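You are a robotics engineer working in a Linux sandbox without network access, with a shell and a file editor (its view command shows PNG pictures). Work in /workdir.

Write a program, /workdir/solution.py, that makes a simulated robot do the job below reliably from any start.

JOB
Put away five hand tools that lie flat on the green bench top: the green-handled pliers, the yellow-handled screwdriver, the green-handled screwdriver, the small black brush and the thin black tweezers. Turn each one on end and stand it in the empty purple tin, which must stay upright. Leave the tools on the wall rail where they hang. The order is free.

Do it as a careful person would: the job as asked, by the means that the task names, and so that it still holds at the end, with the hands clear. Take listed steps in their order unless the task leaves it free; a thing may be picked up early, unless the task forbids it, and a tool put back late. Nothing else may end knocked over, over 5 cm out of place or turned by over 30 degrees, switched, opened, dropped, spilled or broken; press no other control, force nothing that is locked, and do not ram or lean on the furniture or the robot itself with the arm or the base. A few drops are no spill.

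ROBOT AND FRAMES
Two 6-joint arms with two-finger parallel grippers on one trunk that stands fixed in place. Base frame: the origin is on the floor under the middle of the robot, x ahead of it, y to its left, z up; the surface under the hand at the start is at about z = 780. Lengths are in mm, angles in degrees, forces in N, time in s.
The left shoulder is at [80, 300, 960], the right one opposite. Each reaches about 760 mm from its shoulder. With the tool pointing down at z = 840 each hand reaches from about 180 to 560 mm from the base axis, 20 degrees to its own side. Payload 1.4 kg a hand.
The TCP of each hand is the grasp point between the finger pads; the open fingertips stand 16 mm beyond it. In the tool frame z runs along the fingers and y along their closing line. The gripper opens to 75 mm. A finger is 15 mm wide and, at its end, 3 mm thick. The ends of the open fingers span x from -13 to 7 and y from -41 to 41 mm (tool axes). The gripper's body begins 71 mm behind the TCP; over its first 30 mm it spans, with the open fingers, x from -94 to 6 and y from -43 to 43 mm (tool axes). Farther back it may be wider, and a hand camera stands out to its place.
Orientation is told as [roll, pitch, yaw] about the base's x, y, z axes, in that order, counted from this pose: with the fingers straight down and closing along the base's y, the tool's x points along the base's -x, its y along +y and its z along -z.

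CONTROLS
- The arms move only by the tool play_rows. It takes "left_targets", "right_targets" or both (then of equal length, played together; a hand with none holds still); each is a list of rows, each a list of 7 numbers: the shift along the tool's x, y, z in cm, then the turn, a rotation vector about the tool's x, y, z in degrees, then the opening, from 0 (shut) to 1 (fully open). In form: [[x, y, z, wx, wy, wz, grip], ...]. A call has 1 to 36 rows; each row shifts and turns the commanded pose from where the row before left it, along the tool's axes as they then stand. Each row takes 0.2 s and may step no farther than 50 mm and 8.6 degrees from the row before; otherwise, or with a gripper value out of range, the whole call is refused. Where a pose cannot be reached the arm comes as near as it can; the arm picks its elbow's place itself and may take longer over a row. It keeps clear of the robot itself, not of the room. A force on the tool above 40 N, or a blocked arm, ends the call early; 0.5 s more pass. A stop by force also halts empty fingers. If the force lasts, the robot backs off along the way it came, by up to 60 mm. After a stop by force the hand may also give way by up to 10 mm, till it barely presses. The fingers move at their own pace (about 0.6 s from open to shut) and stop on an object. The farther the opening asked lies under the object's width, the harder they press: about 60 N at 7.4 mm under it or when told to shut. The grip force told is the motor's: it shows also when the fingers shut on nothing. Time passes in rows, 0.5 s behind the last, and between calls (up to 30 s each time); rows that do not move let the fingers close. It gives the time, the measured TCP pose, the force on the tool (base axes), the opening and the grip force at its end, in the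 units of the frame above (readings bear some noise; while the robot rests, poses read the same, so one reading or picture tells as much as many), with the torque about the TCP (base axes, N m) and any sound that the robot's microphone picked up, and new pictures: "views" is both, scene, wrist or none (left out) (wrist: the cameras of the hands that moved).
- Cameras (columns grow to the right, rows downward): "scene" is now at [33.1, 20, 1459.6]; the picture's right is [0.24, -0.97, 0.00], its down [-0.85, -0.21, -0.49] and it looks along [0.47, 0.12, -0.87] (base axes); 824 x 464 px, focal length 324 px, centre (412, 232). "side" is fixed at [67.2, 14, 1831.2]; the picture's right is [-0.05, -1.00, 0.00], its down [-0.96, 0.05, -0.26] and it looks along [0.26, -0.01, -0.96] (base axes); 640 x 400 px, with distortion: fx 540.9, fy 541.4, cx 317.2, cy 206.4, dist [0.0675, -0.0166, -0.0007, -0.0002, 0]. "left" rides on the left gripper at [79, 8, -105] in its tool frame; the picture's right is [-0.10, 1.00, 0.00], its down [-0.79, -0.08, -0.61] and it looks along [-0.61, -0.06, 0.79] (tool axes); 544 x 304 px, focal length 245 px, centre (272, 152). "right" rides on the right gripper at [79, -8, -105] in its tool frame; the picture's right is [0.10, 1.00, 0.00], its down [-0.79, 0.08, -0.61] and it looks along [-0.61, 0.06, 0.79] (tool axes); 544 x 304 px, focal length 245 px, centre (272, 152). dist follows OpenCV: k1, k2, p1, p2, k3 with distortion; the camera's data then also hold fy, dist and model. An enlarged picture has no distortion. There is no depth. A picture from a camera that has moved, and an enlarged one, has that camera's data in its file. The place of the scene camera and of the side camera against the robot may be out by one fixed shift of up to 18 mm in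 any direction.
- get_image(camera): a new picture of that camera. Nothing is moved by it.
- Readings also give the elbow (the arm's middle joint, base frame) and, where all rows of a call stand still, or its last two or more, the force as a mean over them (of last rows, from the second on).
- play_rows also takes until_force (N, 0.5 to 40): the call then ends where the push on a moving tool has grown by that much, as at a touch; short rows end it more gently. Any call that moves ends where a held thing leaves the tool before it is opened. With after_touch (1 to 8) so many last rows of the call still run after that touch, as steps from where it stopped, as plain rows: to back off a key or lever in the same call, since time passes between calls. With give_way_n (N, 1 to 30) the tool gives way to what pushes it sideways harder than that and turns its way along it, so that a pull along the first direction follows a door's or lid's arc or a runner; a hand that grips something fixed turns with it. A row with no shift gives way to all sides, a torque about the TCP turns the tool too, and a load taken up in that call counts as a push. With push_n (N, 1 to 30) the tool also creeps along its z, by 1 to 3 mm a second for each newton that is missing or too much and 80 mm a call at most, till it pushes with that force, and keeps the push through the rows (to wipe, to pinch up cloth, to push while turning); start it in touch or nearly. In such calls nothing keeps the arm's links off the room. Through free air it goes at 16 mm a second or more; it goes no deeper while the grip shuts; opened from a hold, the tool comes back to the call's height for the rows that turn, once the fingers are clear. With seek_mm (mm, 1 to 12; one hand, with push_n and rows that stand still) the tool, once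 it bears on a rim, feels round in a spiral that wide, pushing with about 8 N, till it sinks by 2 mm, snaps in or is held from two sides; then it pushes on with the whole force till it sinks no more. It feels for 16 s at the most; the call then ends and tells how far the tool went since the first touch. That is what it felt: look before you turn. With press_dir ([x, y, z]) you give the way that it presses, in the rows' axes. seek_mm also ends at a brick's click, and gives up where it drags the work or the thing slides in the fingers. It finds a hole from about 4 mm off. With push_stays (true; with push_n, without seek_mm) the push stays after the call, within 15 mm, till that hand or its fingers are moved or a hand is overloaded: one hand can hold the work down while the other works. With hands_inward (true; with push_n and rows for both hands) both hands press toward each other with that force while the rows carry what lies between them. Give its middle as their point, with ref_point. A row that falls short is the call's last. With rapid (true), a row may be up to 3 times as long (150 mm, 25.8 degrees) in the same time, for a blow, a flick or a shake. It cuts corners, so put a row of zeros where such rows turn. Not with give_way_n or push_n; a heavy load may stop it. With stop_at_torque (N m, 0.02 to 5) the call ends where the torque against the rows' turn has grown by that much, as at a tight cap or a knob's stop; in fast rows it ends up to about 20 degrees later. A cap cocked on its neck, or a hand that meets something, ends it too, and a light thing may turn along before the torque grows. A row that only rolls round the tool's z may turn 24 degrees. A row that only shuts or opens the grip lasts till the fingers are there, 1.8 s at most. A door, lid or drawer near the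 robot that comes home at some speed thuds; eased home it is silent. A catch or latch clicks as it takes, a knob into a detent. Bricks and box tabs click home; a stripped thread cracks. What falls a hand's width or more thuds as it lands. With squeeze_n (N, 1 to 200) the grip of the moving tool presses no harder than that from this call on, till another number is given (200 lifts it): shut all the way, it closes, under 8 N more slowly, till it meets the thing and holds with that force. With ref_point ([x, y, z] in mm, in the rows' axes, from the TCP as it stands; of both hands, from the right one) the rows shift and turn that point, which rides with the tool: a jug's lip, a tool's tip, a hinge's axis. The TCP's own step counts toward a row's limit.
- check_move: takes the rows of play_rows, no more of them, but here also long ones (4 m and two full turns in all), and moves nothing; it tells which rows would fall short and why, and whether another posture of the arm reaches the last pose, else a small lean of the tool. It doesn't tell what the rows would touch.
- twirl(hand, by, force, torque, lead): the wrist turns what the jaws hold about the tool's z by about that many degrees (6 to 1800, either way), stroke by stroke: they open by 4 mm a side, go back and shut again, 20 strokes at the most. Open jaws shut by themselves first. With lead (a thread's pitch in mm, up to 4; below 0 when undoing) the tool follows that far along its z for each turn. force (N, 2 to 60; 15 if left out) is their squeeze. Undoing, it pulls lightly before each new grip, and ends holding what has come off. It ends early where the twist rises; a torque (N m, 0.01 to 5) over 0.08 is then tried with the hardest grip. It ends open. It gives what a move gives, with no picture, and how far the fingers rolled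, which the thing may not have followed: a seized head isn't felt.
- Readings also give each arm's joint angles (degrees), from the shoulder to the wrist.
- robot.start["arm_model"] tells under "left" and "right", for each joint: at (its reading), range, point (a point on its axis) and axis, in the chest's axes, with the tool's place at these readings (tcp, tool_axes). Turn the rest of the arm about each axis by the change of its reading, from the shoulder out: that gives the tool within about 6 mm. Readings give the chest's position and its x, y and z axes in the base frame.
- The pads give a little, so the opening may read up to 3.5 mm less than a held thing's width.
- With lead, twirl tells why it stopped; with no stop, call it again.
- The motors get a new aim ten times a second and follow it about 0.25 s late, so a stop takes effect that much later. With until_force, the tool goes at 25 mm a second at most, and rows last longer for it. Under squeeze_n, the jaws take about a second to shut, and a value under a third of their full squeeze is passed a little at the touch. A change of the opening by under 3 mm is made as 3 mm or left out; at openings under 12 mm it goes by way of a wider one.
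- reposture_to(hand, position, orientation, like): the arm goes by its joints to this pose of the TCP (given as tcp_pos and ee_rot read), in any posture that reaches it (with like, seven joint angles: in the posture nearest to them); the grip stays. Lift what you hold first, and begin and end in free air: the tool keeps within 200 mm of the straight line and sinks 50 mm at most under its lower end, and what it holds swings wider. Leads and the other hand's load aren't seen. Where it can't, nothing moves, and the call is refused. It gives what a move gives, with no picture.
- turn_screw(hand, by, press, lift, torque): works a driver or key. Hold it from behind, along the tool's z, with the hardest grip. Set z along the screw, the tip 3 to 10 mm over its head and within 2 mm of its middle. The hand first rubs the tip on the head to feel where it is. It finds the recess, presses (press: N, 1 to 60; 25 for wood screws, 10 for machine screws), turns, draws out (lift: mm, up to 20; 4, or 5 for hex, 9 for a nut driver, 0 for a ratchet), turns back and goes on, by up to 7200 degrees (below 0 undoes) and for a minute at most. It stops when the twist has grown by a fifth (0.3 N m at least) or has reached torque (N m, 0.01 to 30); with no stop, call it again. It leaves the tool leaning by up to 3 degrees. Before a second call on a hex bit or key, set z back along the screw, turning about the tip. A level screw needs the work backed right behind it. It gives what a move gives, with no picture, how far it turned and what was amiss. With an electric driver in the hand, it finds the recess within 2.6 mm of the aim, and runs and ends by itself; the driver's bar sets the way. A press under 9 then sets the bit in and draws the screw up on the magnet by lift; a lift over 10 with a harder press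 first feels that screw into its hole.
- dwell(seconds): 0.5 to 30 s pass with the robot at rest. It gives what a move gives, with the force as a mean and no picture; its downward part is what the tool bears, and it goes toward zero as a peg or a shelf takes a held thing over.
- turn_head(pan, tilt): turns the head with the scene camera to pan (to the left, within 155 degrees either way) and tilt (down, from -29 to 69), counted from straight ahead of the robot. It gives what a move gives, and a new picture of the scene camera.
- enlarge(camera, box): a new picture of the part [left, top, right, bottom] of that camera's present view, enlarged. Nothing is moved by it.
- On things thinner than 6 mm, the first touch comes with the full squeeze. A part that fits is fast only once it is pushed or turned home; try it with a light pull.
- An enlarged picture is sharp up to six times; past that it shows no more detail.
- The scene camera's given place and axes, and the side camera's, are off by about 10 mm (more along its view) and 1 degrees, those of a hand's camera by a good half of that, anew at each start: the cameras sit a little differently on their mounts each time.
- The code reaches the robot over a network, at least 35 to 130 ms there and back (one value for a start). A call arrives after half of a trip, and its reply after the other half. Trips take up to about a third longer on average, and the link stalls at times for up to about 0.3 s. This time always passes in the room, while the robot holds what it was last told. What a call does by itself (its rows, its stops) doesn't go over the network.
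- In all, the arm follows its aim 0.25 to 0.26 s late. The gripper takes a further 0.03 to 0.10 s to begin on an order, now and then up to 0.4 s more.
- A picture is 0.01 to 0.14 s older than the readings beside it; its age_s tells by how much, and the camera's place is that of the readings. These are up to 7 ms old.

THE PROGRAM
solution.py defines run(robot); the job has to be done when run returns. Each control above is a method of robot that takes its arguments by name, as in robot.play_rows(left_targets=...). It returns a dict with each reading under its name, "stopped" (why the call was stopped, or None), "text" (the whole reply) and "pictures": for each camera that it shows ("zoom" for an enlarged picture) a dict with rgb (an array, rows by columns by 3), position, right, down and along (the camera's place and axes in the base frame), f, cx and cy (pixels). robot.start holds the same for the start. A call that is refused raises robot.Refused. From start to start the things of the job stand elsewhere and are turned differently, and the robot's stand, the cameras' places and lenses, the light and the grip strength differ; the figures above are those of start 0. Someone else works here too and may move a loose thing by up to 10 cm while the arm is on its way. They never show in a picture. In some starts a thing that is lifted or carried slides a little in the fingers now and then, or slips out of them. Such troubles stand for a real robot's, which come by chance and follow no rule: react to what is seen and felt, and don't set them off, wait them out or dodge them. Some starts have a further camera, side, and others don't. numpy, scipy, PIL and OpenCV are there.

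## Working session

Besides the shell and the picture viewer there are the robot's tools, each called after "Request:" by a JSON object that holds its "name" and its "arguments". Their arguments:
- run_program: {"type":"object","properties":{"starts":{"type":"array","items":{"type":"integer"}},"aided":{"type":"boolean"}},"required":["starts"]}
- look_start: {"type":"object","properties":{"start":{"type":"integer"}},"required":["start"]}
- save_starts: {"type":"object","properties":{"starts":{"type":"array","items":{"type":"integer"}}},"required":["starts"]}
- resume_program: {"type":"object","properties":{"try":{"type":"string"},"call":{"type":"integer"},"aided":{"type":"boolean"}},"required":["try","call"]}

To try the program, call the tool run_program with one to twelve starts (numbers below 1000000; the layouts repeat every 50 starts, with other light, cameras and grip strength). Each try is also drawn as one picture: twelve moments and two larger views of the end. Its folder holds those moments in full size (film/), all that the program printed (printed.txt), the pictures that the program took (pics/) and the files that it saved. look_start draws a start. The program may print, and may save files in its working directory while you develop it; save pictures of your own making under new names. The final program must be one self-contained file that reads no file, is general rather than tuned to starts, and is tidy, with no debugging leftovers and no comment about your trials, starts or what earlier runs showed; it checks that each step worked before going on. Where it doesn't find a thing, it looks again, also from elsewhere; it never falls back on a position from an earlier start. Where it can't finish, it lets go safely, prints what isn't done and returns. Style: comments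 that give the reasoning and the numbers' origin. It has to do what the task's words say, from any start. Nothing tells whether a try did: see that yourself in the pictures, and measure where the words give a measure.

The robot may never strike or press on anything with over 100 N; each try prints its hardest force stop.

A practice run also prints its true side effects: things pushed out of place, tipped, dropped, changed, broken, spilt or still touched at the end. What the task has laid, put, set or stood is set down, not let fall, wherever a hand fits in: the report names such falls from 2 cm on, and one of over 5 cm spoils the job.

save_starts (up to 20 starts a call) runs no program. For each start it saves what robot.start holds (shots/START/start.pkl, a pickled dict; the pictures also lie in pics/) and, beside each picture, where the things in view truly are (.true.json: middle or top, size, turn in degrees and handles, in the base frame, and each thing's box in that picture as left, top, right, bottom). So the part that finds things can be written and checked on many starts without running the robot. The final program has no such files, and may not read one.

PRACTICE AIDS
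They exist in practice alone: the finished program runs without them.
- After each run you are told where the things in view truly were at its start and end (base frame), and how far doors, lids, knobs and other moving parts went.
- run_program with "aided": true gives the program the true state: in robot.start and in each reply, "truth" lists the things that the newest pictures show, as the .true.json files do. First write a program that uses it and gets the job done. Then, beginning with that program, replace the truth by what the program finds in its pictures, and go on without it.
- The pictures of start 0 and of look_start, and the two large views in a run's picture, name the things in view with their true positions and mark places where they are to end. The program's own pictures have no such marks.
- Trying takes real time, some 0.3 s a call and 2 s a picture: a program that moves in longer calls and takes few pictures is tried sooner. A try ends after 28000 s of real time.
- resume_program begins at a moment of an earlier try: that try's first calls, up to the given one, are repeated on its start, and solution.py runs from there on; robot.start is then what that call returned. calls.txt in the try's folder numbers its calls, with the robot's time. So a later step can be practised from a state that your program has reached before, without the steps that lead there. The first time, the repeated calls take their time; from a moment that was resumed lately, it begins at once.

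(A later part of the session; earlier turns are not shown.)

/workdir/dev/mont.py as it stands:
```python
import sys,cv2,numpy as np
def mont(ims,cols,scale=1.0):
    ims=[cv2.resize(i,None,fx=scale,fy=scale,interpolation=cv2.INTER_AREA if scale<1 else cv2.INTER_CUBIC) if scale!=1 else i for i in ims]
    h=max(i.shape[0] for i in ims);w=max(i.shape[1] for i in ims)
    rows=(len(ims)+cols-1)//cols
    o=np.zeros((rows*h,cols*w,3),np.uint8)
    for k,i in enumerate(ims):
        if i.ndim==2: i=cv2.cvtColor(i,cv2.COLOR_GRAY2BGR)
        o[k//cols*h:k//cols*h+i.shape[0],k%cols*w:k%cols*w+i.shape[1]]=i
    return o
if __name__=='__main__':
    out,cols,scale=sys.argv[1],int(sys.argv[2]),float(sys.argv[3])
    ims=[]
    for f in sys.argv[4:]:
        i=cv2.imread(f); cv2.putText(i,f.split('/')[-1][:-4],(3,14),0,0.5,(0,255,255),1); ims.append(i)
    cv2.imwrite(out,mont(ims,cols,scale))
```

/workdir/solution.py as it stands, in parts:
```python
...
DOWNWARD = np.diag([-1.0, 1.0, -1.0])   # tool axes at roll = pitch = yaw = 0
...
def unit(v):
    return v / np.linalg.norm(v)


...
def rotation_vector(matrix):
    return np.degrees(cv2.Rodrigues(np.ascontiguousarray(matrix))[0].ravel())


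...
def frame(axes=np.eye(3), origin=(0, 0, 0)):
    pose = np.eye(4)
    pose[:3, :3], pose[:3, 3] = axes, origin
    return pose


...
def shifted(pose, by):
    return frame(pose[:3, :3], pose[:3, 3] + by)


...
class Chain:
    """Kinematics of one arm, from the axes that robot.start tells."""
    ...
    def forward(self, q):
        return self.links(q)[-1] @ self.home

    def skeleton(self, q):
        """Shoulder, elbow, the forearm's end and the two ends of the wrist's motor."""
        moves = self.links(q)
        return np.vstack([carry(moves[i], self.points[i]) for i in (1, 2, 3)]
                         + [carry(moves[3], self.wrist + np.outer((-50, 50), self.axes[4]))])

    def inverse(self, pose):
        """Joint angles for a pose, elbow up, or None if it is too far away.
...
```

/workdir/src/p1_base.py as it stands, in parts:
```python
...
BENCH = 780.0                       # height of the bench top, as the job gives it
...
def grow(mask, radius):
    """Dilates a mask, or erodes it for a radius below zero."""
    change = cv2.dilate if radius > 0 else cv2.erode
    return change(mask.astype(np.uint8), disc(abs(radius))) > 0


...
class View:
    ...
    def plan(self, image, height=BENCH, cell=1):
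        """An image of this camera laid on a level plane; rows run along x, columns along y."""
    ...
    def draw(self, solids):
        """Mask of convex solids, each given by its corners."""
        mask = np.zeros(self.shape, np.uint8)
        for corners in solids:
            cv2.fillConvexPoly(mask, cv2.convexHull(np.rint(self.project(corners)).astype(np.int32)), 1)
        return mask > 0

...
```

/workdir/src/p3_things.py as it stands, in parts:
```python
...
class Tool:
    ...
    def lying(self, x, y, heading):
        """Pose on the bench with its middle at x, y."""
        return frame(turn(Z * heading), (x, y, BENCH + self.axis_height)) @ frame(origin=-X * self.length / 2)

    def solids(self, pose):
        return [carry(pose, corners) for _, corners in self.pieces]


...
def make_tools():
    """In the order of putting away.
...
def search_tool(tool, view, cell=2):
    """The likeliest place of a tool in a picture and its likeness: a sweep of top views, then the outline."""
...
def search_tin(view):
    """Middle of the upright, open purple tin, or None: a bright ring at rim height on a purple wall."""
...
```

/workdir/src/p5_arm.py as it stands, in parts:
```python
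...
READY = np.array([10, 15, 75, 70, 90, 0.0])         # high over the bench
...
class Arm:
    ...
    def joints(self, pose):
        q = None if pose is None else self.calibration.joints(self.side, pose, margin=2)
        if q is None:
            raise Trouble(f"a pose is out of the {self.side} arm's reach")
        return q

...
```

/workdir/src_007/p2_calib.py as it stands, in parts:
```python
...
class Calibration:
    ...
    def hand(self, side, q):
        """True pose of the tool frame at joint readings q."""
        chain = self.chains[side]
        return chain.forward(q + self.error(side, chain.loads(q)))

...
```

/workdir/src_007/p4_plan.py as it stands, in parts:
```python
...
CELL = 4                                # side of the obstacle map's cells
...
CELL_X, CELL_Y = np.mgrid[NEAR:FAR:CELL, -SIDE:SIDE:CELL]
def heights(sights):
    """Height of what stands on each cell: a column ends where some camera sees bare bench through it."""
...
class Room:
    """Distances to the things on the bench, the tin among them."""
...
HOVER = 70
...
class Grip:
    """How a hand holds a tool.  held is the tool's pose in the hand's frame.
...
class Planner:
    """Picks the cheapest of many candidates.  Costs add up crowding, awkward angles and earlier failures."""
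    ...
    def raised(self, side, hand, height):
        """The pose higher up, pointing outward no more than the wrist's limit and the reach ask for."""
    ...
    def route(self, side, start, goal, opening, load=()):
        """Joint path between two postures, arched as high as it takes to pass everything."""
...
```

Request:
{"name": "run_program", "arguments": {"starts": [7,8,1,2]}}

```text
start 7: the program ran to its end; ended at 429 s after 251 calls; force stops 0; side effects: none; picture: runs/008_start7/film.png
truly, at the start (base frame, mm): flat pliers middle [492.0, -237.0, 785.0], turned -180.0 degrees; tool tin middle [573.0, 39.0, 837.0], turned -171.0 degrees; anti-static brush middle [354.0, -58.0, 786.0], turned 41.0 degrees; cross-head screwdriver middle [450.0, -74.0, 789.0], turned -180.0 degrees; cross-head screwdriver middle [430.0, -254.0, 789.0], turned -180.0 degrees; tweezers middle [669.0, 266.0, 784.0], turned 107.0 degrees; supply board middle [430.0, 300.0, 789.0], turned -100.0 degrees; flat pliers moving half middle [463.0, -248.0, 785.0], turned to 0.0 degrees (shut 0.0, open 25.0); foam swab middle [514.0, 198.0, 784.0], turned -80.0 degrees; suspect fuse middle [371.0, 135.0, 785.0], turned -70.0 degrees; splicer battery middle [580.0, 350.0, 826.0], turned -90.0 degrees; hot air hose middle [572.0, -360.0, 795.0]; cooling fan module middle [480.0, 475.0, 794.0], turned -150.0 degrees; cooling fan rotor middle [490.0, 480.0, 796.0], turned to -0.0 degrees (shut 0.0, open 360.0); label tape middle [630.0, -320.0, 789.0], turned 180.0 degrees; spare driver direction slider middle [495.0, -521.0, 808.0], slid to 0.0 (shut 0.0, open 14.0)
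truly, at the end (base frame, mm): flat pliers middle [594.0, 45.0, 854.0], turned 153.0 degrees; tool tin middle [574.0, 37.0, 837.0], turned -167.0 degrees; anti-static brush middle [592.0, 30.0, 853.0], turned 146.0 degrees; cross-head screwdriver middle [579.0, 36.0, 859.0], turned 156.0 degrees; cross-head screwdriver middle [562.0, 43.0, 856.0], turned 137.0 degrees; tweezers middle [586.0, 22.0, 844.0], turned -39.0 degrees; spare driver chuck middle [361.0, -545.0, 808.0], turned to -0.0 degrees (shut 0.0, open 360.0); red test probe middle [350.0, 604.0, 785.0], turned -90.0 degrees; spare driver trigger middle [435.0, -596.0, 808.0], slid to -0.0 (shut 0.0, open 6.0); black test probe middle [380.0, 604.0, 785.0], turned -90.0 degrees; spare cordless driver middle [448.0, -606.0, 808.0], turned 177.0 degrees; rubber foot middle [350.0, -735.0, 789.0], turned -80.0 degrees; spare driver direction slider middle [495.0, -521.0, 808.0], slid to 0.0 (shut 0.0, open 14.0); rubber foot middle [355.0, -761.0, 789.0], turned -80.0 degrees; cooling fan rotor middle [490.0, 480.0, 796.0], turned to -0.0 degrees (shut 0.0, open 360.0); cooling fan module middle [480.0, 475.0, 794.0], turned -150.0 degrees
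truly, parts that move: flat pliers moving half turns from 0 (shut) to 25 (open) degrees: 0 at the start, 0 to 0.9 on the way, 0.7 at the end; cooling fan rotor turns from 0 (shut) to 360 (open) degrees: -0 at the start, -0 to -0 on the way, -0 at the end; spare driver direction slider slides from 0 (shut) to 14 (open) mm: 0 at the start, 0 to 0 on the way, 0 at the end; spare driver chuck turns from 0 (shut) to 360 (open) degrees: -0 at the start, -0 to -0 on the way, -0 at the end; spare driver trigger slides from 0 (shut) to 6 (open) mm: -0 at the start, -0 to -0 on the way, -0 at the end; microscope power key slides from 0 (shut) to 3 (open) mm: -0 at the start, -0 to -0 on the way, -0 at the end; tweezers sprung leg turns from 0 (shut) to 4 (open) degrees: -0 at the start, -0 to 4.3 on the way, -0 at the end; hot air station power switch turns from -7 (shut) to 7 (open) degrees: -7 at the start, -7 to -7 on the way, -7 at the end
Looking again: the left arm did not get there: out of reach.
pliR ok tweL T:the left arm did not get there: out of reach tweL lay tweL ok bruL ok greR ok yelR ok | t 429 calls 251 cpu 42

start 8: the program ran to its end; ended at 444 s after 280 calls; force stops 0; side effects: none; picture: runs/008_start8/film.png
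truly, at the start (base frame, mm): flat pliers middle [442.0, -237.0, 785.0], turned -180.0 degrees; tool tin middle [588.0, 38.0, 837.0], turned -78.0 degrees; anti-static brush middle [465.0, -57.0, 786.0], turned 91.0 degrees; cross-head screwdriver middle [400.0, -74.0, 789.0], turned -180.0 degrees; cross-head screwdriver middle [380.0, -254.0, 789.0], turned -180.0 degrees; tweezers middle [558.0, 264.0, 784.0], turned 5.0 degrees; supply board middle [380.0, 300.0, 789.0], turned -100.0 degrees; flat pliers moving half middle [413.0, -248.0, 785.0], turned to 0.0 degrees (shut 0.0, open 25.0); splicer battery middle [530.0, 350.0, 826.0], turned -90.0 degrees; hot air hose middle [522.0, -360.0, 795.0]; foam swab middle [464.0, 198.0, 784.0], turned -80.0 degrees; tweezers sprung leg middle [558.0, 270.0, 784.0], turned to -0.0 degrees (shut 0.0, open 4.0); cooling fan module middle [430.0, 475.0, 794.0], turned -150.0 degrees; cooling fan rotor middle [440.0, 480.0, 796.0], turned to -0.0 degrees (shut 0.0, open 360.0); suspect fuse middle [321.0, 135.0, 785.0], turned -70.0 degrees; label tape middle [580.0, -320.0, 789.0], turned 180.0 degrees
truly, at the end (base frame, mm): flat pliers middle [612.0, 47.0, 856.0], turned 138.0 degrees; tool tin middle [589.0, 38.0, 837.0], turned -78.0 degrees; anti-static brush middle [596.0, 37.0, 852.0], turned -127.0 degrees; cross-head screwdriver middle [589.0, 27.0, 861.0], turned 140.0 degrees; cross-head screwdriver middle [581.0, 48.0, 856.0], turned 141.0 degrees; tweezers middle [593.0, 49.0, 838.0], turned 168.0 degrees; spare driver chuck middle [311.0, -545.0, 808.0], turned to -0.0 degrees (shut 0.0, open 360.0); red test probe middle [300.0, 604.0, 785.0], turned -90.0 degrees; black test probe middle [330.0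, 604.0, 785.0], turned -90.0 degrees; spare driver trigger middle [385.0, -596.0, 808.0], slid to -0.0 (shut 0.0, open 6.0); spare cordless driver middle [398.0, -606.0, 808.0], turned 177.0 degrees; microscope power key middle [600.0, 591.0, 1009.0], slid to -0.0 (shut 0.0, open 3.0); spare driver direction slider middle [445.0, -521.0, 808.0], slid to 0.0 (shut 0.0, open 14.0); cooling fan rotor middle [440.0, 480.0, 796.0], turned to -0.0 degrees (shut 0.0, open 360.0); cooling fan module middle [430.0, 475.0, 794.0], turned -150.0 degrees; rubber foot middle [300.0, -735.0, 789.0], turned -80.0 degrees
truly, parts that move: flat pliers moving half turns from 0 (shut) to 25 (open) degrees: 0 at the start, 0 to 0.1 on the way, 0.1 at the end; tweezers sprung leg turns from 0 (shut) to 4 (open) degrees: -0 at the start, -0 to 4.3 on the way, 0 at the end; cooling fan rotor turns from 0 (shut) to 360 (open) degrees: -0 at the start, -0 to -0 on the way, -0 at the end; spare driver direction slider slides from 0 (shut) to 14 (open) mm: 0 at the start, 0 to 0 on the way, 0 at the end; spare driver chuck turns from 0 (shut) to 360 (open) degrees: -0 at the start, -0 to -0 on the way, -0 at the end; hot air station power switch turns from -7 (shut) to 7 (open) degrees: -7 at the start, -7 to -7 on the way, -7 at the end; spare driver trigger slides from 0 (shut) to 6 (open) mm: -0 at the start, -0 to -0 on the way, -0 at the end; microscope power key slides from 0 (shut) to 3 (open) mm: -0 at the start, -0 to -0 on the way, -0 at the end
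pliR ok tweL lay tweL ok bruR ok greR ok yelR ok | t 444 calls 280 cpu 40

start 1: the program ran to its end; ended at 405 s after 237 calls; force stops 0; side effects: none; picture: runs/008_start1/film.png
truly, at the start (base frame, mm): flat pliers middle [442.0, -187.0, 785.0], turned -180.0 degrees; tool tin middle [531.0, 97.0, 837.0], turned 165.0 degrees; anti-static brush middle [305.0, 60.0, 786.0], turned 29.0 degrees; cross-head screwdriver middle [400.0, -24.0, 789.0], turned -180.0 degrees; cross-head screwdriver middle [380.0, -204.0, 789.0], turned -180.0 degrees; tweezers middle [587.0, 277.0, 784.0], turned -117.0 degrees; supply board middle [380.0, 350.0, 789.0], turned -100.0 degrees; foam swab middle [464.0, 248.0, 784.0], turned -80.0 degrees; flat pliers moving half middle [413.0, -198.0, 785.0], turned to 0.0 degrees (shut 0.0, open 25.0); hot air hose middle [522.0, -310.0, 795.0]; suspect fuse middle [321.0, 185.0, 785.0], turned -70.0 degrees; splicer battery middle [530.0, 400.0, 826.0], turned -90.0 degrees; spare driver direction slider middle [445.0, -471.0, 808.0], slid to 0.0 (shut 0.0, open 14.0); label tape middle [580.0, -270.0, 789.0], turned 180.0 degrees; tweezers sprung leg middle [591.0, 275.0, 784.0], turned to -0.0 degrees (shut 0.0, open 4.0); spare driver chuck middle [311.0, -495.0, 808.0], turned to -0.0 degrees (shut 0.0, open 360.0)
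truly, at the end (base frame, mm): flat pliers middle [554.0, 103.0, 855.0], turned 124.0 degrees; tool tin middle [532.0, 100.0, 837.0], turned 161.0 degrees; anti-static brush middle [534.0, 103.0, 849.0], turned -29.0 degrees; cross-head screwdriver middle [523.0, 93.0, 861.0], turned -158.0 degrees; cross-head screwdriver middle [519.0, 111.0, 858.0], turned 131.0 degrees; tweezers middle [534.0, 95.0, 838.0], turned 174.0 degrees; spare driver chuck middle [311.0, -495.0, 808.0], turned to -0.0 degrees (shut 0.0, open 360.0); spare driver trigger middle [385.0, -546.0, 808.0], slid to -0.0 (shut 0.0, open 6.0); spare cordless driver middle [398.0, -556.0, 808.0], turned 177.0 degrees; rubber foot middle [300.0, -685.0, 789.0], turned -80.0 degrees; red test probe middle [300.0, 654.0, 785.0], turned -90.0 degrees; black test probe middle [330.0, 654.0, 785.0], turned -90.0 degrees; microscope power key middle [600.0, 641.0, 1009.0], slid to -0.0 (shut 0.0, open 3.0); rubber foot middle [305.0, -711.0, 789.0], turned -80.0 degrees; spare driver direction slider middle [445.0, -471.0, 808.0], slid to 0.0 (shut 0.0, open 14.0); cooling fan rotor middle [440.0, 530.0, 796.0], turned to -0.0 degrees (shut 0.0, open 360.0)
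truly, parts that move: flat pliers moving half turns from 0 (shut) to 25 (open) degrees: 0 at the start, 0 to 0 on the way, -0 at the end; spare driver direction slider slides from 0 (shut) to 14 (open) mm: 0 at the start, 0 to 0 on the way, 0 at the end; tweezers sprung leg turns from 0 (shut) to 4 (open) degrees: -0 at the start, -0 to 4.2 on the way, -0 at the end; spare driver chuck turns from 0 (shut) to 360 (open) degrees: -0 at the start, -0 to -0 on the way, -0 at the end; spare driver trigger slides from 0 (shut) to 6 (open) mm: -0 at the start, -0 to -0 on the way, -0 at the end; hot air station power switch turns from -7 (shut) to 7 (open) degrees: -7 at the start, -7 to -7 on the way, -7 at the end; microscope power key slides from 0 (shut) to 3 (open) mm: -0 at the start, -0 to -0 on the way, -0 at the end; cooling fan rotor turns from 0 (shut) to 360 (open) degrees: -0 at the start, -0 to -0 on the way, -0 at the end
pliR ok tweL lay tweL ok bruL ok greR ok yelR ok | t 405 calls 237 cpu 40

start 2: the program ran to its end; ended at 444 s after 258 calls; force stops 1, the hardest at 40 N; side effects: none; picture: runs/008_start2/film.png
truly, at the start (base frame, mm): flat pliers middle [442.0, -237.0, 785.0], turned -180.0 degrees; tool tin middle [474.0, 51.0, 837.0], turned 7.0 degrees; anti-static brush middle [347.0, -82.0, 786.0], turned -90.0 degrees; cross-head screwdriver middle [400.0, -74.0, 789.0], turned -180.0 degrees; cross-head screwdriver middle [380.0, -254.0, 789.0], turned -180.0 degrees; tweezers middle [653.0, 278.0, 784.0], turned 164.0 degrees; supply board middle [380.0, 300.0, 789.0], turned -100.0 degrees; flat pliers moving half middle [413.0, -248.0, 785.0], turned to 0.0 degrees (shut 0.0, open 25.0); splicer battery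 middle [530.0, 350.0, 826.0], turned -90.0 degrees; hot air hose middle [522.0, -360.0, 795.0]; foam swab middle [464.0, 198.0, 784.0], turned -80.0 degrees; cooling fan module middle [430.0, 475.0, 794.0], turned -150.0 degrees; cooling fan rotor middle [440.0, 480.0, 796.0], turned to -0.0 degrees (shut 0.0, open 360.0); label tape middle [580.0, -320.0, 789.0], turned 180.0 degrees; suspect fuse middle [321.0, 135.0, 785.0], turned -70.0 degrees; spare driver direction slider middle [445.0, -521.0, 808.0], slid to 0.0 (shut 0.0, open 14.0)
truly, at the end (base frame, mm): flat pliers middle [490.0, 62.0, 853.0], turned 155.0 degrees; tool tin middle [474.0, 52.0, 837.0], turned 5.0 degrees; anti-static brush middle [480.0, 53.0, 852.0], turned -145.0 degrees; cross-head screwdriver middle [483.0, 39.0, 859.0], turned 172.0 degrees; cross-head screwdriver middle [465.0, 56.0, 858.0], turned 156.0 degrees; tweezers middle [484.0, 61.0, 838.0], turned 141.0 degrees; spare driver chuck middle [311.0, -545.0, 808.0], turned to -0.0 degrees (shut 0.0, open 360.0); spare driver trigger middle [385.0, -596.0, 808.0], slid to -0.0 (shut 0.0, open 6.0); spare cordless driver middle [398.0, -606.0, 808.0], turned 177.0 degrees; red test probe middle [300.0, 604.0, 785.0], turned -90.0 degrees; microscope power key middle [600.0, 591.0, 1009.0], slid to -0.0 (shut 0.0, open 3.0); black test probe middle [330.0, 604.0, 785.0], turned -90.0 degrees; spare driver direction slider middle [445.0, -521.0, 808.0], slid to 0.0 (shut 0.0, open 14.0); rubber foot middle [300.0, -735.0, 789.0], turned -80.0 degrees; cooling fan rotor middle [440.0, 480.0, 796.0], turned to -0.0 degrees (shut 0.0, open 360.0); cooling fan module middle [430.0, 475.0, 794.0], turned -150.0 degrees
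truly, parts that move: flat pliers moving half turns from 0 (shut) to 25 (open) degrees: 0 at the start, 0 to 0.1 on the way, 0.1 at the end; cooling fan rotor turns from 0 (shut) to 360 (open) degrees: -0 at the start, -0 to -0 on the way, -0 at the end; spare driver direction slider slides from 0 (shut) to 14 (open) mm: 0 at the start, 0 to 0 on the way, 0 at the end; spare driver chuck turns from 0 (shut) to 360 (open) degrees: -0 at the start, -0 to -0 on the way, -0 at the end; hot air station power switch turns from -7 (shut) to 7 (open) degrees: -7 at the start, -7 to -7 on the way, -7 at the end; spare driver trigger slides from 0 (shut) to 6 (open) mm: -0 at the start, -0 to -0 on the way, -0 at the end; microscope power key slides from 0 (shut) to 3 (open) mm: -0 at the start, -0 to -0 on the way, -0 at the end; tweezers sprung leg turns from 0 (shut) to 4 (open) degrees: -0 at the start, -0 to 4.3 on the way, 0.3 at the end
Looking again: the tweezers is not where it was.
Looking again: a pose is out of the left arm's reach.
pliR ok tweL T:the tweezers is not where it was tweL lay tweL ok bruR ok greR ok yelL lay T:a pose is out of the left arm's reach lay yelR ok | t 444 calls 258 cpu 51
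```

```bash
cd /workdir; cut -c1-260 runs/008_start2/log.txt | grep -v "  tin \|tally"; echo; cut -c1-260 runs/008_start7/log.txt | sed -n '/PUT twee/,/lay/p' | head -30
```

```text
    3 c1   TEXT 
   76 c36   no match right
   76 c36 survey [-27.2  -5.6  10.3  -0.7  -0.9   1.8] cpu 7
   76 c37   search pliers [ 417.2 -232.5  271.4] 0.93
   76 c37   search green-ha [ 367.8 -252.2  270.8] 0.91
   76 c37   search yellow-h [385.5 -71.2 270.6] 0.82
   76 c37   search brush [332.  -81.5 271.8] 0.91
   76 c37   search tweezers [632. 280. 164.] 0.95
   76 c37 PUT pliers [ 417.2 -232.5  271.4]
   76 c37  take ('pliers', 'right', 28, 1, 10, 0)
   96 c40   sight [ 417.2 -232.5  269.9] moved [ 0.   0.  -1.5] like 0.99
   99 c43   sight [ 416.9 -231.6  269.5] moved [-0.4  0.9 -0.4] like 0.98
  103 c47    creep5 x1 z 796 short 1.4 [-0.6  0.1] [-1.3, -0.8, 5.2] w 42.9
  108 c50   lifted, width 16.5
  112 c53   examined: foot moved [ 9.  -3.6  0.3] turn [-0.5 -0.5  2.7] foot [423.7 -36.2 831.9] q [ 27.8  10.2 122.5 -15.9  59.7 -13.4]
  121 c59    creep0 x1 z 1007 short 0.9 [0.4 0.6] [0.3, 0.3, 1.1] w 16.5
  123 c60    creep0 x1 z 988 short -0.6 [-0.4  0.1] [1.5, 0.3, 1.4] w 16.5
  124 c61    creep0 x1 z 969 short 0.2 [-0.9  1.2] [0.8, 0.5, 2.0] w 16.5
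  125 c62    creep0 x1 z 950 short -0.3 [ 0.4 -0. ] [0.4, 0.9, 1.3] w 16.5
  127 c63    creep0 x1 z 931 short 0.9 [ 0.7 -0.9] [0.6, 0.0, 1.6] w 16.5
  128 c64    creep0 x1 z 912 short -1.3 [-0.6 -0.2] [0.1, 0.9, 3.6] w 16.5
  128 c64   lowered: left -1.3 az 62 [-6  0] foot [-3.2 -4.8 11.5] [0.1, 0.9, 3.6]
  132 c67  stood
  140 c71   search pliers [ 339.1 -168.8  276.1] 0.48
  140 c71 PUT tweezers [631.9 279.5 166. ]
  140 c71   fetch 5.1 ('tweezers', 'left', 107, 1, -10, -20) (300, -240, 90)
  140 c71  take ('tweezers', 'left', 107, 1, -10, -20)
  148 c74   no match left
  148 c74   sight [640.6 314.5 139.1] moved [  8.7  34.9 -26.9] like 0.27
  148 c74   TROUBLE in take the tweezers is not where it was
  153 c77   search pliers [ 339.1 -169.1  276.2] 0.48
  153 c77 PUT tweezers [631.8 279.3 165.8]
  153 c77   fetch 7.5 ('tweezers', 'left', 80, 1, -20, -20) (360, 210, 180)
  153 c77  take ('tweezers', 'left', 80, 1, -20, -20)
  161 c80   sight [634.  279.7 164.8] moved [ 2.2  0.5 -0.9] like 0.90
  164 c83   sight [633.9 279.4 164.7] moved [-0.1 -0.4 -0.2] like 0.88
  170 c87    creep5 x1 z 800 short -0.7 [-4.3  0. ] [4.4, -1.8, 5.8] w 26.1
  174 c90   lifted, width 0.9
  174 c90  lay (360, 210, 180)
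  181 c93    creep0 x1 z 815 short -0.9 [-1.2  0. ] [-0.1, 0.1, 0.6] w 0.9
  183 c95    creep3 x2 z 797 short 2.7 [-0.8  1.8] [-5.3, 0.8, 11.4] w 0.9
  184 c96   STOP stopped in row 2 (left hand): the force on the tool passed its limit at 40 N (the readings are from after the stop); the commanded pose is now the measured one
  184 c96   TEXT stops so far: 1, the hardest at 40 N | stopped in row 2 (left hand): the force on the tool passed its limit at 40 N (the readings are from after the stop); the commanded pose is now the measured one
  186 c97   TEXT stops so far: 1, the hardest at 40 N
  191 c100   search pliers [ 340.4 -171.1  276. ] 0.47
  191 c100 PUT tweezers [364.  217.9 177. ]
  191 c100  take ('tweezers', 'left', 13, 1, 20, 0)
  198 c103   sight [365.9 215.9 176.4] moved [ 1.9 -2.  -0.6] like 0.98
  201 c106   sight [366.9 215.8 177.1] moved [ 1.  -0.1  0.7] like 0.99
  206 c110    creep5 x1 z 795 short 1.9 [-1.1  1. ] [3.0, -0.4, 5.4] w 36.0
  210 c113   lifted, width 1.2
  214 c115   examined: foot moved [10.3 -2.1 -1.4] turn [ 1.3  1.9 -3.5] foot [471.3 169.3 837. ] q [  8.2   7.4 118.    2.   53.3 -29.1]
  222 c121    creep0 x1 z 999 short -0.3 [ 0.1 -0.7] [-0.4, 0.3, 1.4] w 1.2
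  223 c122    creep0 x1 z 980 short -1.2 [0.4 0.1] [1.5, 0.2, 1.2] w 1.2
  224 c123    creep0 x1 z 960 short 1.0 [-0.6 -1.4] [-0.5, 0.2, 2.2] w 1.2
  226 c124    creep0 x1 z 940 short -0.1 [-0.5 -0.9] [-0.2, -1.6, 2.3] w 1.2
  227 c125    creep0 x1 z 920 short 1.8 [ 1.1 -0.2] [0.3, 0.0, 2.0] w 1.2
  228 c126    creep0 x1 z 900 short -1.9 [-0.1  1.8] [-0.7, 0.2, 1.6] w 1.2
  228 c126   lowered: left -1.9 az -52 [-18   0] foot [-11.7  16.4   6. ] [-0.7, 0.2, 1.6]
  233 c129  stood
  238 c132   search tweezers [ 453.5 -320.9  448.5] 0.12
  238 c132 PUT brush [332.8 -83.2 271.3]
  238 c132  take ('brush', 'right', 20, 1, 20, 10)
  248 c135   sight [334.7 -84.7 271.1] moved [ 1.9 -1.5 -0.3] like 1.00
  251 c138   sight [334.7 -84.7 270.7] moved [ 0.   0.  -0.4] like 1.00
  255 c142    creep5 x1 z 798 short 2.9 [-0.9  0.5] [-2.5, -3.5, 3.9] w 27.3
  259 c145   lifted, width 11.1
  266 c147   examined: foot moved [ 3.   2.8 -2.1] turn [-0.3  1.1  1.2] foot [418.6 -72.3 831.3] q [ 23.7   7.1 116.6   4.3  59.4 -20.7]
  274 c154    creep0 x1 z 1011 short 0.9 [0.2 0.4] [-0.2, -0.7, 1.5] w 10.8
  276 c155    creep0 x1 z 990 short -0.0 [-0.3  0.1] [-0.2, -0.7, 2.2] w 10.8
  277 c156    creep0 x1 z 969 short 0.2 [-0.1  0.7] [-0.6, 0.9, 1.6] w 10.8
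  279 c157    creep0 x1 z 948 short 1.6 [-0.2  1.1] [0.5, -0.4, 0.7] w 10.8
  280 c158    creep0 x1 z 926 short -0.6 [-0.4 -0.2] [1.0, 1.7, 1.3] w 10.8
  284 c161    creep0 x3 z 905 short 5.7 [3.6 1.7] [-3.1, -0.8, -2.1] w 10.8
  284 c161   lowered: left 5.7 az 61 [-20   0] foot [ -3.3 -13.7   8.6] [-3.1, -0.8, -2.1]
  288 c164  stood
  294 c167   search yellow-h [387.  -72.2 270.5] 0.81
  294 c167   search brush [556.5 362.2 244. ] 0.00
  294 c167 PUT green-handled screwdriver [ 368.  -255.2  270.7]
  294 c167  take ('green-ha', 'right', 24, 1, 10, 0)
  304 c170   sight [ 368.8 -253.7  270.7] moved [ 0.7  1.5 -0.1] like 0.93
  306 c173   sight [ 368.1 -257.9  271.6] moved [-0.7 -4.1  0.9] like 0.85
  311 c177    creep5 x1 z 796 short 0.5 [0.2 0.1] [-3.5, -2.1, 6.3] w 44.7
  315 c180   lifted, width 16.8
  320 c183   examined: foot moved [5.6 2.6 2.8] turn [-0.3  1.1  1.8] foot [422.3 -70.8 835.1] q [ 22.4   5.9 122.7 -10.7  54.5 -16. ]
  328 c190    creep0 x1 z 1020 short 0.6 [0.1 0.7] [0.3, -0.1, 1.6] w 16.8
  330 c191    creep0 x1 z 999 short -2.9 [-0.7  0.3] [-0.8, -0.5, 0.7] w 16.8
  331 c192    creep0 x1 z 978 short 3.2 [0.2 1. ] [0.0, -0.9, 2.3] w 16.8
  333 c193    creep0 x1 z 957 short -1.6 [ 0.6 -0.8] [0.1, 0.5, 2.5] w 16.8
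  334 c194    creep0 x1 z 935 short 0.0 [ 0.  -0.1] [0.9, -0.1, 0.9] w 16.8
  338 c197    creep0 x3 z 914 short 7.8 [1.9 2. ] [-2.4, -1.2, -1.9] w 16.8
  338 c197   lowered: left 7.8 az 61 [-22   8] foot [-13.3 -11.9   9.5] [-2.4, -1.2, -1.9]
  342 c200  stood
  348 c203   search green-ha [387.2 -71.8 269.9] 0.26
  348 c203 PUT yellow-handled screwdriver [387.3 -73.  270.5]
  348 c203   fetch 0.8 ('yellow-h', 'left', 78, -1, 0, 10) (360, -90, 300)
  348 c203  take ('yellow-h', 'left', 78, -1, 0, 10)
  359 c206   sight [385.4 -72.6 270.2] moved [-1.9  0.4 -0.3] like 0.69
  362 c209   sight [385.4 -71.7 270.4] moved [-0.   0.9  0.2] like 0.62
  363 c210    creep5 x1 z 799 short 0.1 [ 0.7 -3.4] [-1.7, 2.5, 3.4] w 33.3
  367 c213   lifted, width 16.2
  367 c213  lay (360, -90, 300)
  371 c215   TROUBLE in creep a pose is out of the left arm's reach
  372 c216  lay (330, -60, 270)
  378 c219    creep0 x1 z 816 short 3.8 [ 2.1 -4.1] [-2.7, 4.2, 0.2] w 16.2
  380 c220    creep3 x1 z 798 short 1.1 [-2.2  4.2] [3.2, -6.7, 5.2] w 16.2
  391 c225   search green-ha [330.3 -42.7 269.3] 0.26
  391 c225   search yellow-h [330.  -53.8 269.8] 0.74
  391 c225 PUT yellow-handled screwdriver [330.  -53.8 269.8]
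  391 c225  take ('yellow-h', 'right', 24, 1, 10, 10)
  402 c228   sight [330.  -54.5 270.5] moved [-0.  -0.7  0.8] like 0.91
  406 c231   sight [329.4 -70.4 270.6] moved [ -0.6 -15.9   0.1] like 0.83
  410 c235    creep5 x1 z 799 short 1.2 [-0.4 -2.1] [1.1, 1.2, 6.2] w 34.8
  414 c238   lifted, width 15.6
  420 c241   examined: foot moved [ 4.4  6.1 15.1] turn [0. 0. 0.] foot [419.1 -64.  847.6] q [ 22.4   5.3 123.4 -11.1  54.6 -15.6]
  427 c247    creep0 x1 z 1010 short 0.6 [-0.3  1.2] [0.2, -0.2, 1.1] w 15.6
  429 c248    creep0 x1 z 990 short -0.6 [-0.8  1.3] [-0.3, 0.5, 1.9] w 15.6
  430 c249    creep0 x1 z 970 short 0.3 [-0.6  0.8] [0.7, 0.7, 2.8] w 15.6
  431 c250    creep0 x1 z 950 short 0.8 [ 0.2 -0.6] [-3.0, -0.1, 0.7] w 15.6
  433 c251    creep0 x1 z 930 short -0.8 [-0.5  0.2] [-1.2, 0.4, 2.1] w 15.6
  434 c252    creep0 x1 z 911 short 3.4 [0.9 0.9] [0.2, -0.1, 3.4] w 15.6
  434 c252   lowered: left 3.4 az 61 [-22  -8] foot [ -2.1 -21.8  11. ] [0.2, -0.1, 3.4]
  439 c255  stood
  444 c258   search pliers [ 320.5 -303.1  167.4] 0.04
  444 c258   search green-ha [ 355. -316.    0.] 0.02
  444 c258   search yellow-h [ 160. -480.    0.] 0.00
  444 c258   search brush [560.6 362.1 214.2] 0.00
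  444 c258   search tweezers [ 455.3 -320.9  270.5] 0.14

  143 c74 PUT tweezers [647.4 265.2 108.3]
  143 c74   fetch 9.6 ('tweezers', 'left', 13, -1, 0, -30) (390, 60, 30)
  143 c74  take ('tweezers', 'left', 13, 1, 0, -30)
  152 c76   TEXT left hand out of reach, approached as far as the arm can: row 16 (row 16: the arm can't take that pose from this posture; short by 9.0 mm and 1.0 degrees)
  152 c76   TROUBLE in take the left arm did not get there: out of reach
  157 c79   tin [559.   40.1]
  157 c79   search pliers [ 434.4 -251.4   78. ] 0.38
  157 c79 PUT tweezers [648.4 265.5 108.3]
  157 c79   fetch 11.8 ('tweezers', 'left', 13, -1, 0, -20) (420, 90, 60)
  157 c79  take ('tweezers', 'left', 13, -1, 0, -20)
  167 c82   sight [656.3 265.  106.8] moved [ 8.  -0.5 -1.5] like 0.96
  170 c85   sight [657.5 264.3 106.3] moved [ 1.2 -0.7 -0.5] like 1.00
  175 c89    creep5 x1 z 801 short -2.0 [-4.5  0.9] [-13.9, 0.9, 1.1] w 25.9
  180 c92   lifted, width 1.0
  180 c92  lay (420, 90, 60)
  202 c104 PUT tweezers [428.3  79.4  56.2]
  202 c104  take ('tweezers', 'left', 107, -1, 10, 0)
  210 c107   sight [427.1  76.6  57.7] moved [-1.1 -2.8  1.5] like 0.92
  213 c110   sight [429.2  78.9  57.6] moved [ 2.1  2.3 -0.1] like 0.92
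  218 c114    creep5 x1 z 796 short 1.9 [-2.8  0.1] [0.5, 0.1, 4.5] w 35.3
  223 c117   lifted, width 1.0
  230 c119   tally [512.6 199.1]
  230 c119   examined: foot moved [ 5.3 -3.   0.4] turn [-0.  -3.7  0. ] foot [521.1 156.1 835.7] q [  7.3  16.7 116.4 -16.2  52.5 -20.6]
  230 c120   tin [563.9  37.5]
  234 c122   tin [563.8  37.4]
  240 c128    creep0 x1 z 996 short -0.2 [-1.1  1.2] [1.1, -0.9, 2.0] w 1.0
  242 c129    creep0 x1 z 977 short -1.4 [-1.1 -1.5] [0.3, 0.4, 1.3] w 1.0
  243 c130    creep0 x1 z 958 short 1.1 [-0.1 -0.5] [0.3, -0.9, 2.0] w 1.0
  244 c131    creep0 x1 z 939 short -0.2 [-0.3  0.6] [0.3, 0.1, 1.8] w 1.0
  246 c132    creep0 x1 z 920 short -1.7 [ 0.1 -1.4] [-0.8, 0.4, 1.1] w 1.0
```

```bash
cd /workdir; r=runs/008_start2; ls $r | tr '\n' ' '; python3 - <<'E'
import pickle,numpy as np
L=pickle.load(open('/workdir/runs/005_start0/log.pkl','rb'))
s=L[0][2] if L[0][0]=='start' else None
print(L[0][0]); print(s['arm_model']['left'])
E
python3 dev/mont.py v/a.png 3 0.9 $(ls $r/d*sight_tweez* | head -3) $r/d*sight_yello* $(ls $r/d*wrist* | tail -1) && echo ok
```

```text
calls.txt d01_tin.jpg d02_sight_plier.jpg d03_sight_plier.jpg d04_hand_plier.jpg d05_wrist.jpg d06_tin.jpg d07_tin.jpg d08_mouth.jpg d09_tin.jpg d10_sight_tweez.jpg d11_tin.jpg d12_sight_tweez.jpg d13_sight_tweez.jpg d14_tin.jpg d15_sight_tweez.jpg d16_sight_tweez.jpg d17_hand_tweez.jpg d18_tin.jpg d19_tin.jpg d20_mouth.jpg d21_tin.jpg d22_sight_brush.jpg d23_sight_brush.jpg d24_hand_brush.jpg d25_tin.jpg d26_tin.jpg d27_mouth.jpg d28_tin.jpg d29_sight_green.jpg d30_sight_green.jpg d31_hand_green.jpg d32_wrist.jpg d33_tin.jpg d34_tin.jpg d35_mouth.jpg d36_tin.jpg d37_sight_yello.jpg d38_sight_yello.jpg d39_tin.jpg d40_sight_yello.jpg d41_sight_yello.jpg d42_hand_yello.jpg d43_wrist.jpg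 d44_tin.jpg d45_tin.jpg d46_mouth.jpg d47_tin.jpg film film.png log.txt pics printed.txt solution.py start
{'at': [0.31, 26.76, 0.0, 93.14, 60.12, 89.65, -0.31], 'range': [[-148.0, 173.0], [-88.0, 118.0], [0.0, 0.0], [2.0, 175.0], [-88.0, 88.0], [2.0, 178.0], [-118.0, 118.0]], 'point': [[60.0, 300.0, -40.9], [80.0, 299.9, 0.0], [80.0, 299.9, 0.0], [198.9, 299.2, 235.7], [441.2, 297.9, 165.6], [480.6, 297.7, 91.6], [441.1, 297.7, 56.3]], 'axis': [[0.0, 0.0, -1.0], [0.0055, 1.0, 0.0], [0.0, 0.0, 0.0], [0.0055, 1.0, 0.0], [0.0055, 1.0, 0.0], [1.0, -0.0055, -0.0004], [0.0004, 0.0061, 1.0]], 'slides': [False, False, False, False, False, False, False], 'tcp': [397.1, 297.4, -74.7], 'tool_axes': [[-0.9999, 0.0109, 0.0003], [0.0109, 0.9999, -0.0061], [-0.0004, -0.0061, -1.0]]}
ok
```

View /workdir/v/a.png

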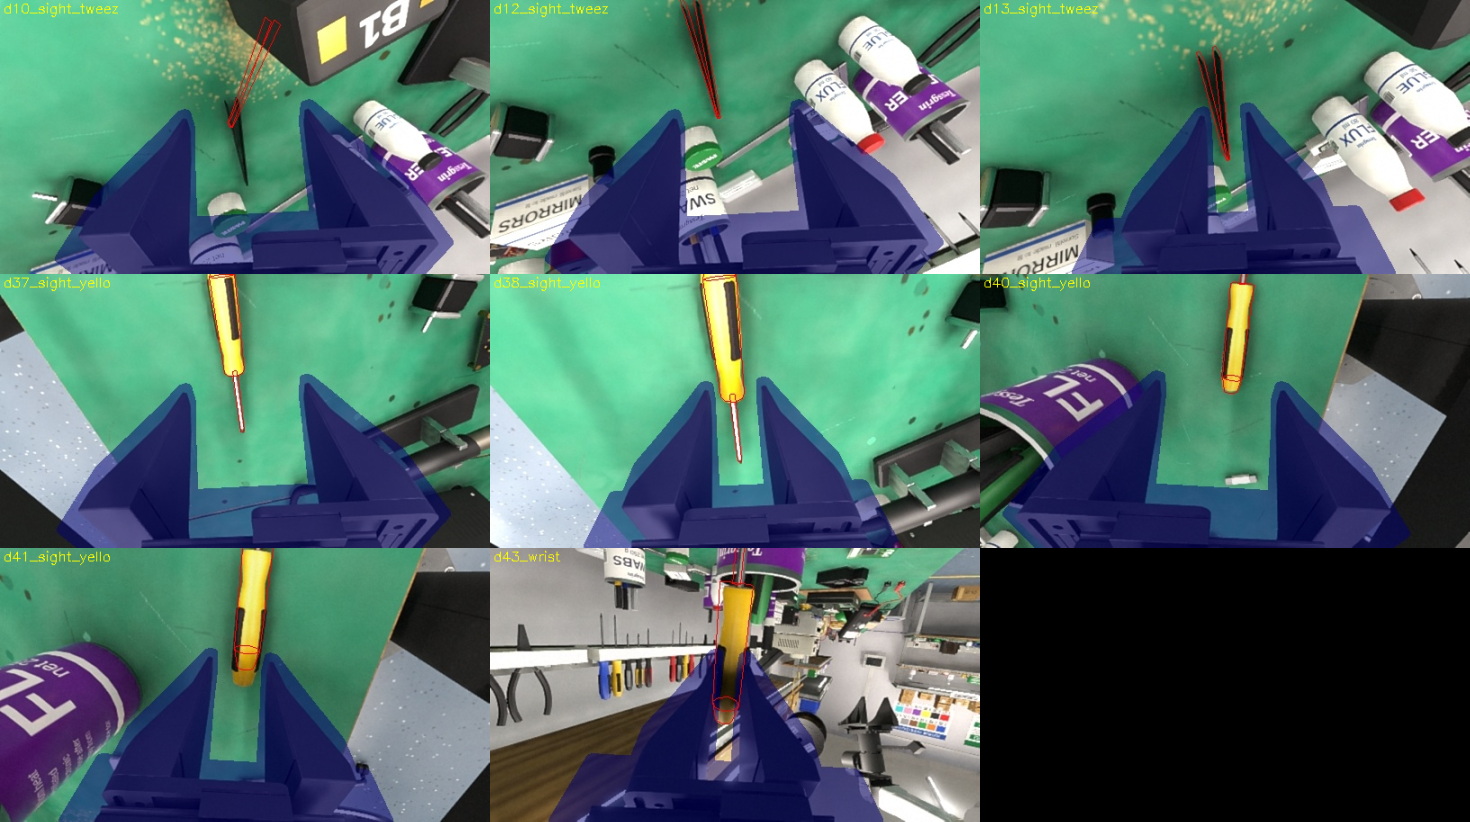

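```bash
cd /workdir; cat dev/load.py dev/t7.py; ls /tmp/cal*.pkl; ls runs/008_start2/pics | sed -n '1,200p' | tr '\n' ' ' | cut -c1-1500
```

```text
import glob,pickle,time,sys
DBG=[]
exec(''.join(open(f).read() for f in sorted(glob.glob('/workdir/src/p*.py'))))
from mont import mont
np.set_printoptions(suppress=True,precision=1,linewidth=200)
def dec(c): return {**c,'rgb':cv2.imdecode(c['rgb'],1)[...,::-1].copy()}
def tool_pose(r,h):
    a=r[h+'_ee_rot']; return frame(turn(Z*a[2])@turn(Y*a[1])@turn(X*a[0])@DOWNWARD,r[h+'_tcp_pos'])
from load import *
for s in map(int,sys.argv[1:]):
    C,Zs,ALL,truth,st=pickle.load(open(f'/tmp/cal{s}.pkl','rb')); ov=Zs[4]
    for v in Zs+[a[2] for a in ALL]: v.__dict__.pop('colours',0); v.__dict__.pop('bare',0)
    tin=search_tin(ov); H=heights([(v,v.bare&v.open) for v in Zs[:4]+[a[2] for a in ALL]]); H[np.hypot(CELL_X-tin[0],CELL_Y-tin[1])<50]=0
    front=NEAR+np.argmax((ov.plan(ov.bare)[:,200:-200]>0.5).mean(1)>0.5); print('==',s,'tin',tin,'front',front)
    tools=make_tools()
    for T in [tools[i] for i in(0,3,4,2,1)]:
        T.place,l=search_tool(T,ov); ov.open&=~grow(ov.draw(T.solids(T.lying(*T.place))),2)
    for k,T in enumerate(tools):
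        H[grow(ov.plan(ov.draw(T.solids(T.lying(*T.place))),BENCH,CELL)>0.1,1)]=0
        t=time.time(); P=Planner(C,Room(H,front,tin,k>0),[]); c,g=P.standing_grip(T,T.place,T.rolls)
        d=lambda g:None if g is None else (g.side,g.along,g.sense,g.tilt,g.roll)
        print(' ',T.name[:8],T.place,'%.1f'%c,d(g),g and np.round(P.approach(g),1),g and round(P.deepest(g,P.approach(g)[1],T.lane)),'%.1fs'%(time.time()-t),end=' ')
        if c>4:
            t=time.time(); c,g,p=P.fetch(T); print('FETCH %.1f'%c,d(g),p,'%.1fs'%(time.time()-t),end='')
        print()
/tmp/cal0.pkl
/tmp/cal15.pkl
/tmp/cal4.pkl
/tmp/cal5.pkl
/tmp/cal7.pkl
/tmp/cal8.pkl
000_left.json 000_left.png 000_right.json 000_right.png 000_scene.json 000_scene.png 000_side.json 000_side.png 004_scene.json 004_scene.png 005_zoom.json 005_zoom.png 006_zoom.json 006_zoom.png 007_zoom.json 007_zoom.png 008_zoom.json 008_zoom.png 009_zoom.json 009_zoom.png 012_left.json 012_left.png 015_left.json 015_left.png 018_left.json 018_left.png 020_left.json 020_left.png 023_left.json 023_left.png 026_left.json 026_left.png 031_right.json 031_right.png 034_right.json 034_right.png 037_right.json 037_right.png 039_right.json 039_right.png 042_right.json 042_right.png 045_right.json 045_right.png 048_zoom.json 048_zoom.png 053_right.json 053_right.png 057_right.json 057_right.png 068_zoom.json 068_zoom.png 069_right.json 069_right.png 070_zoom.json 070_zoom.png 072_zoom.json 072_zoom.png 075_zoom.json 075_zoom.png 090_zoom.json 090_zoom.png 094_left.json 094_left.png 097_zoom.json 097_zoom.png 101_left.json 101_left.png 104_left.json 104_left.png 124_zoom.json 124_zoom.png 127_left.json 127_left.png 130_left.json 130_left.png 141_zoom.json 141_zoom.png 142_zoom.json 142_zoom.png 144_zoom.json 144_zoom.png 146_zoom.json 146_zoom.png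 160_zoom.json 160_zoom.png 163_right.json 163_right.png 166_right.json 166_right.png 177_zoom.json 177_zoom.png 178_zoom.json 178_zoom.png 180_zoom.json 180_zoom.png 183_zoom.json 183_zoom.png 198_zoom.json 198_zoom.png 202_right.json 202_right.png 205_right.json 205_right.png 215_zoom.json 215_zoom.png 216_right.json 216_right.png 217_zoom
```

```bash
cd /workdir/dev; cat > t8.py <<'E'
from load import *
C,Zs,ALL,truth,st=pickle.load(open('/tmp/cal7.pkl','rb')); ov=Zs[4]
tin=search_tin(ov); H=heights([(v,v.bare&v.open) for v in Zs[:4]+[a[2] for a in ALL]]); H[np.hypot(CELL_X-tin[0],CELL_Y-tin[1])<50]=0
T=make_tools()[1]; T.place,l=search_tool(T,ov); print(T.place)
H[grow(ov.plan(ov.draw(T.solids(T.lying(*T.place))),BENCH,CELL)>0.1,1)]=0
P=Planner(C,Room(H,290,tin,True),[])
for a in ((13,3,1,0,-30),(13,3,-1,0,-20)):
    g=Grip('left',T,*a); h=g.hand(T.place); hov=P.raised('left',h,HOVER)
    print(C.joints('left',h),C.joints('left',hov)); print(P.route('left',READY,C.joints('left',hov),75)[:,2])
im=cv2.imread('../runs/008_start2/d41_sight_yello.jpg')[...,::-1].astype(float)
for p in ((140,270),(148,270),(60,280),(30,285),(100,280)):
    l=np.log(im[p]+6); print(im[p], l[0]-l[1], l[2]-l[1], l[1]-np.log(im[100,400,1]+6))
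E
python3 t8.py
```

```text
[648.2 267.  107.8]
[ 15.4  72.3  38.5  40.6 104.8 -63. ] [ 15.4  71.9  23.2  56.2 104.8 -63. ]
[66.7 61.4 56.7 52.5 48.6 45.  41.6 38.5 35.6 32.9 30.4 28.1 26.1 24.2 22.6 21.2 20.  19.1 18.4 18.  17.9 18.2 19.2 23.2]
[  5.7  67.1  45.3  46.3  96.7 109.6] [  5.7  65.6  32.1  60.9  96.7 109.6]
[71.2 68.3 65.7 63.2 60.9 58.6 56.4 54.3 52.2 50.3 48.4 46.6 44.8 43.1 41.5 40.  38.5 37.2 35.9 34.7 33.6 32.6 31.9 32.1]
[159. 116.  11.] 0.30192442916732354 -1.9708077006770406 -0.18641154204547927
[144. 102.  16.] 0.3285040669720356 -1.5910887737659039 -0.3083013596545161
[240. 239. 113.] 0.004073325387635052 -0.7221347174331978 0.5108256237659914
[243. 241. 128.] 0.008064559836729934 -0.6115485366770663 0.5189557498492414
[239. 209.  75.] 0.13062018241706497 -0.9761888734552233 0.3802054413489264
```

```bash
cd /workdir; cat src/p1*.py > solution.py; cat >> solution.py <<'E'

from scipy.spatial.transform import Rotation
import re
def run(robot):
    np.set_printoptions(suppress=True, precision=1)
    ch = Chain(robot.start, "left")
    q = np.array(robot.start["left_joint angles"])[ch.real]
    def probe(tag, aim):
        out = []
        for qq in ([15, 72, 13.8, 56, 105, -63], [15, 40, 13.8, 60, 90, 0], [40, 90, 13.8, 10, 90, 0]):
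            qq = np.array(qq, float); goal = ch.forward(qq); sk = ch.skeleton(qq)
            goal = shifted(goal, 30 * unit(sk[2] - sk[0]))
            m = np.linalg.inv(aim) @ goal
            r = robot.check_move(left_targets=[[float(v) for v in (*m[:3, 3] / 10, *rotation_vector(m[:3, :3]), 1)]])
            out += re.findall(r"short by [\d.]+ mm and [\d.]+", r["text"])[-1:] or [r["text"][:200]]
        print(tag, out)
    probe("start, aim=measured", ch.forward(q))
    probe("start, aim=400,300,900", frame(DOWNWARD, (400, 300, 900)))
    goal = shifted(ch.forward(q), 90 * Z)
    e = Rotation.from_matrix(goal[:3, :3] @ DOWNWARD).as_euler("xyz", degrees=True)
    r = robot.reposture_to(hand="left", position=[float(v) for v in goal[:3, 3]], orientation=[float(v) for v in e], like=robot.start["left_joint angles"])
    q2 = np.array(r["left_joint angles"])[ch.real]
    print(r["time_s"], goal[:3, 3], r["left_tcp_pos"], q2 - ch.inverse(goal))
    probe("aim=asked", goal); probe("aim=measured", ch.forward(q2))
    r = robot.play_rows(left_targets=[[0, 0, 0, 0, 0, 0, 0]] * 5); print(r["left_grip_width"], r["left_grasp_force"])
    for _ in range(4): print(robot.dwell(seconds=0.5)["left_grip_width"], end=" ")
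E
```

```text
(no output)
```

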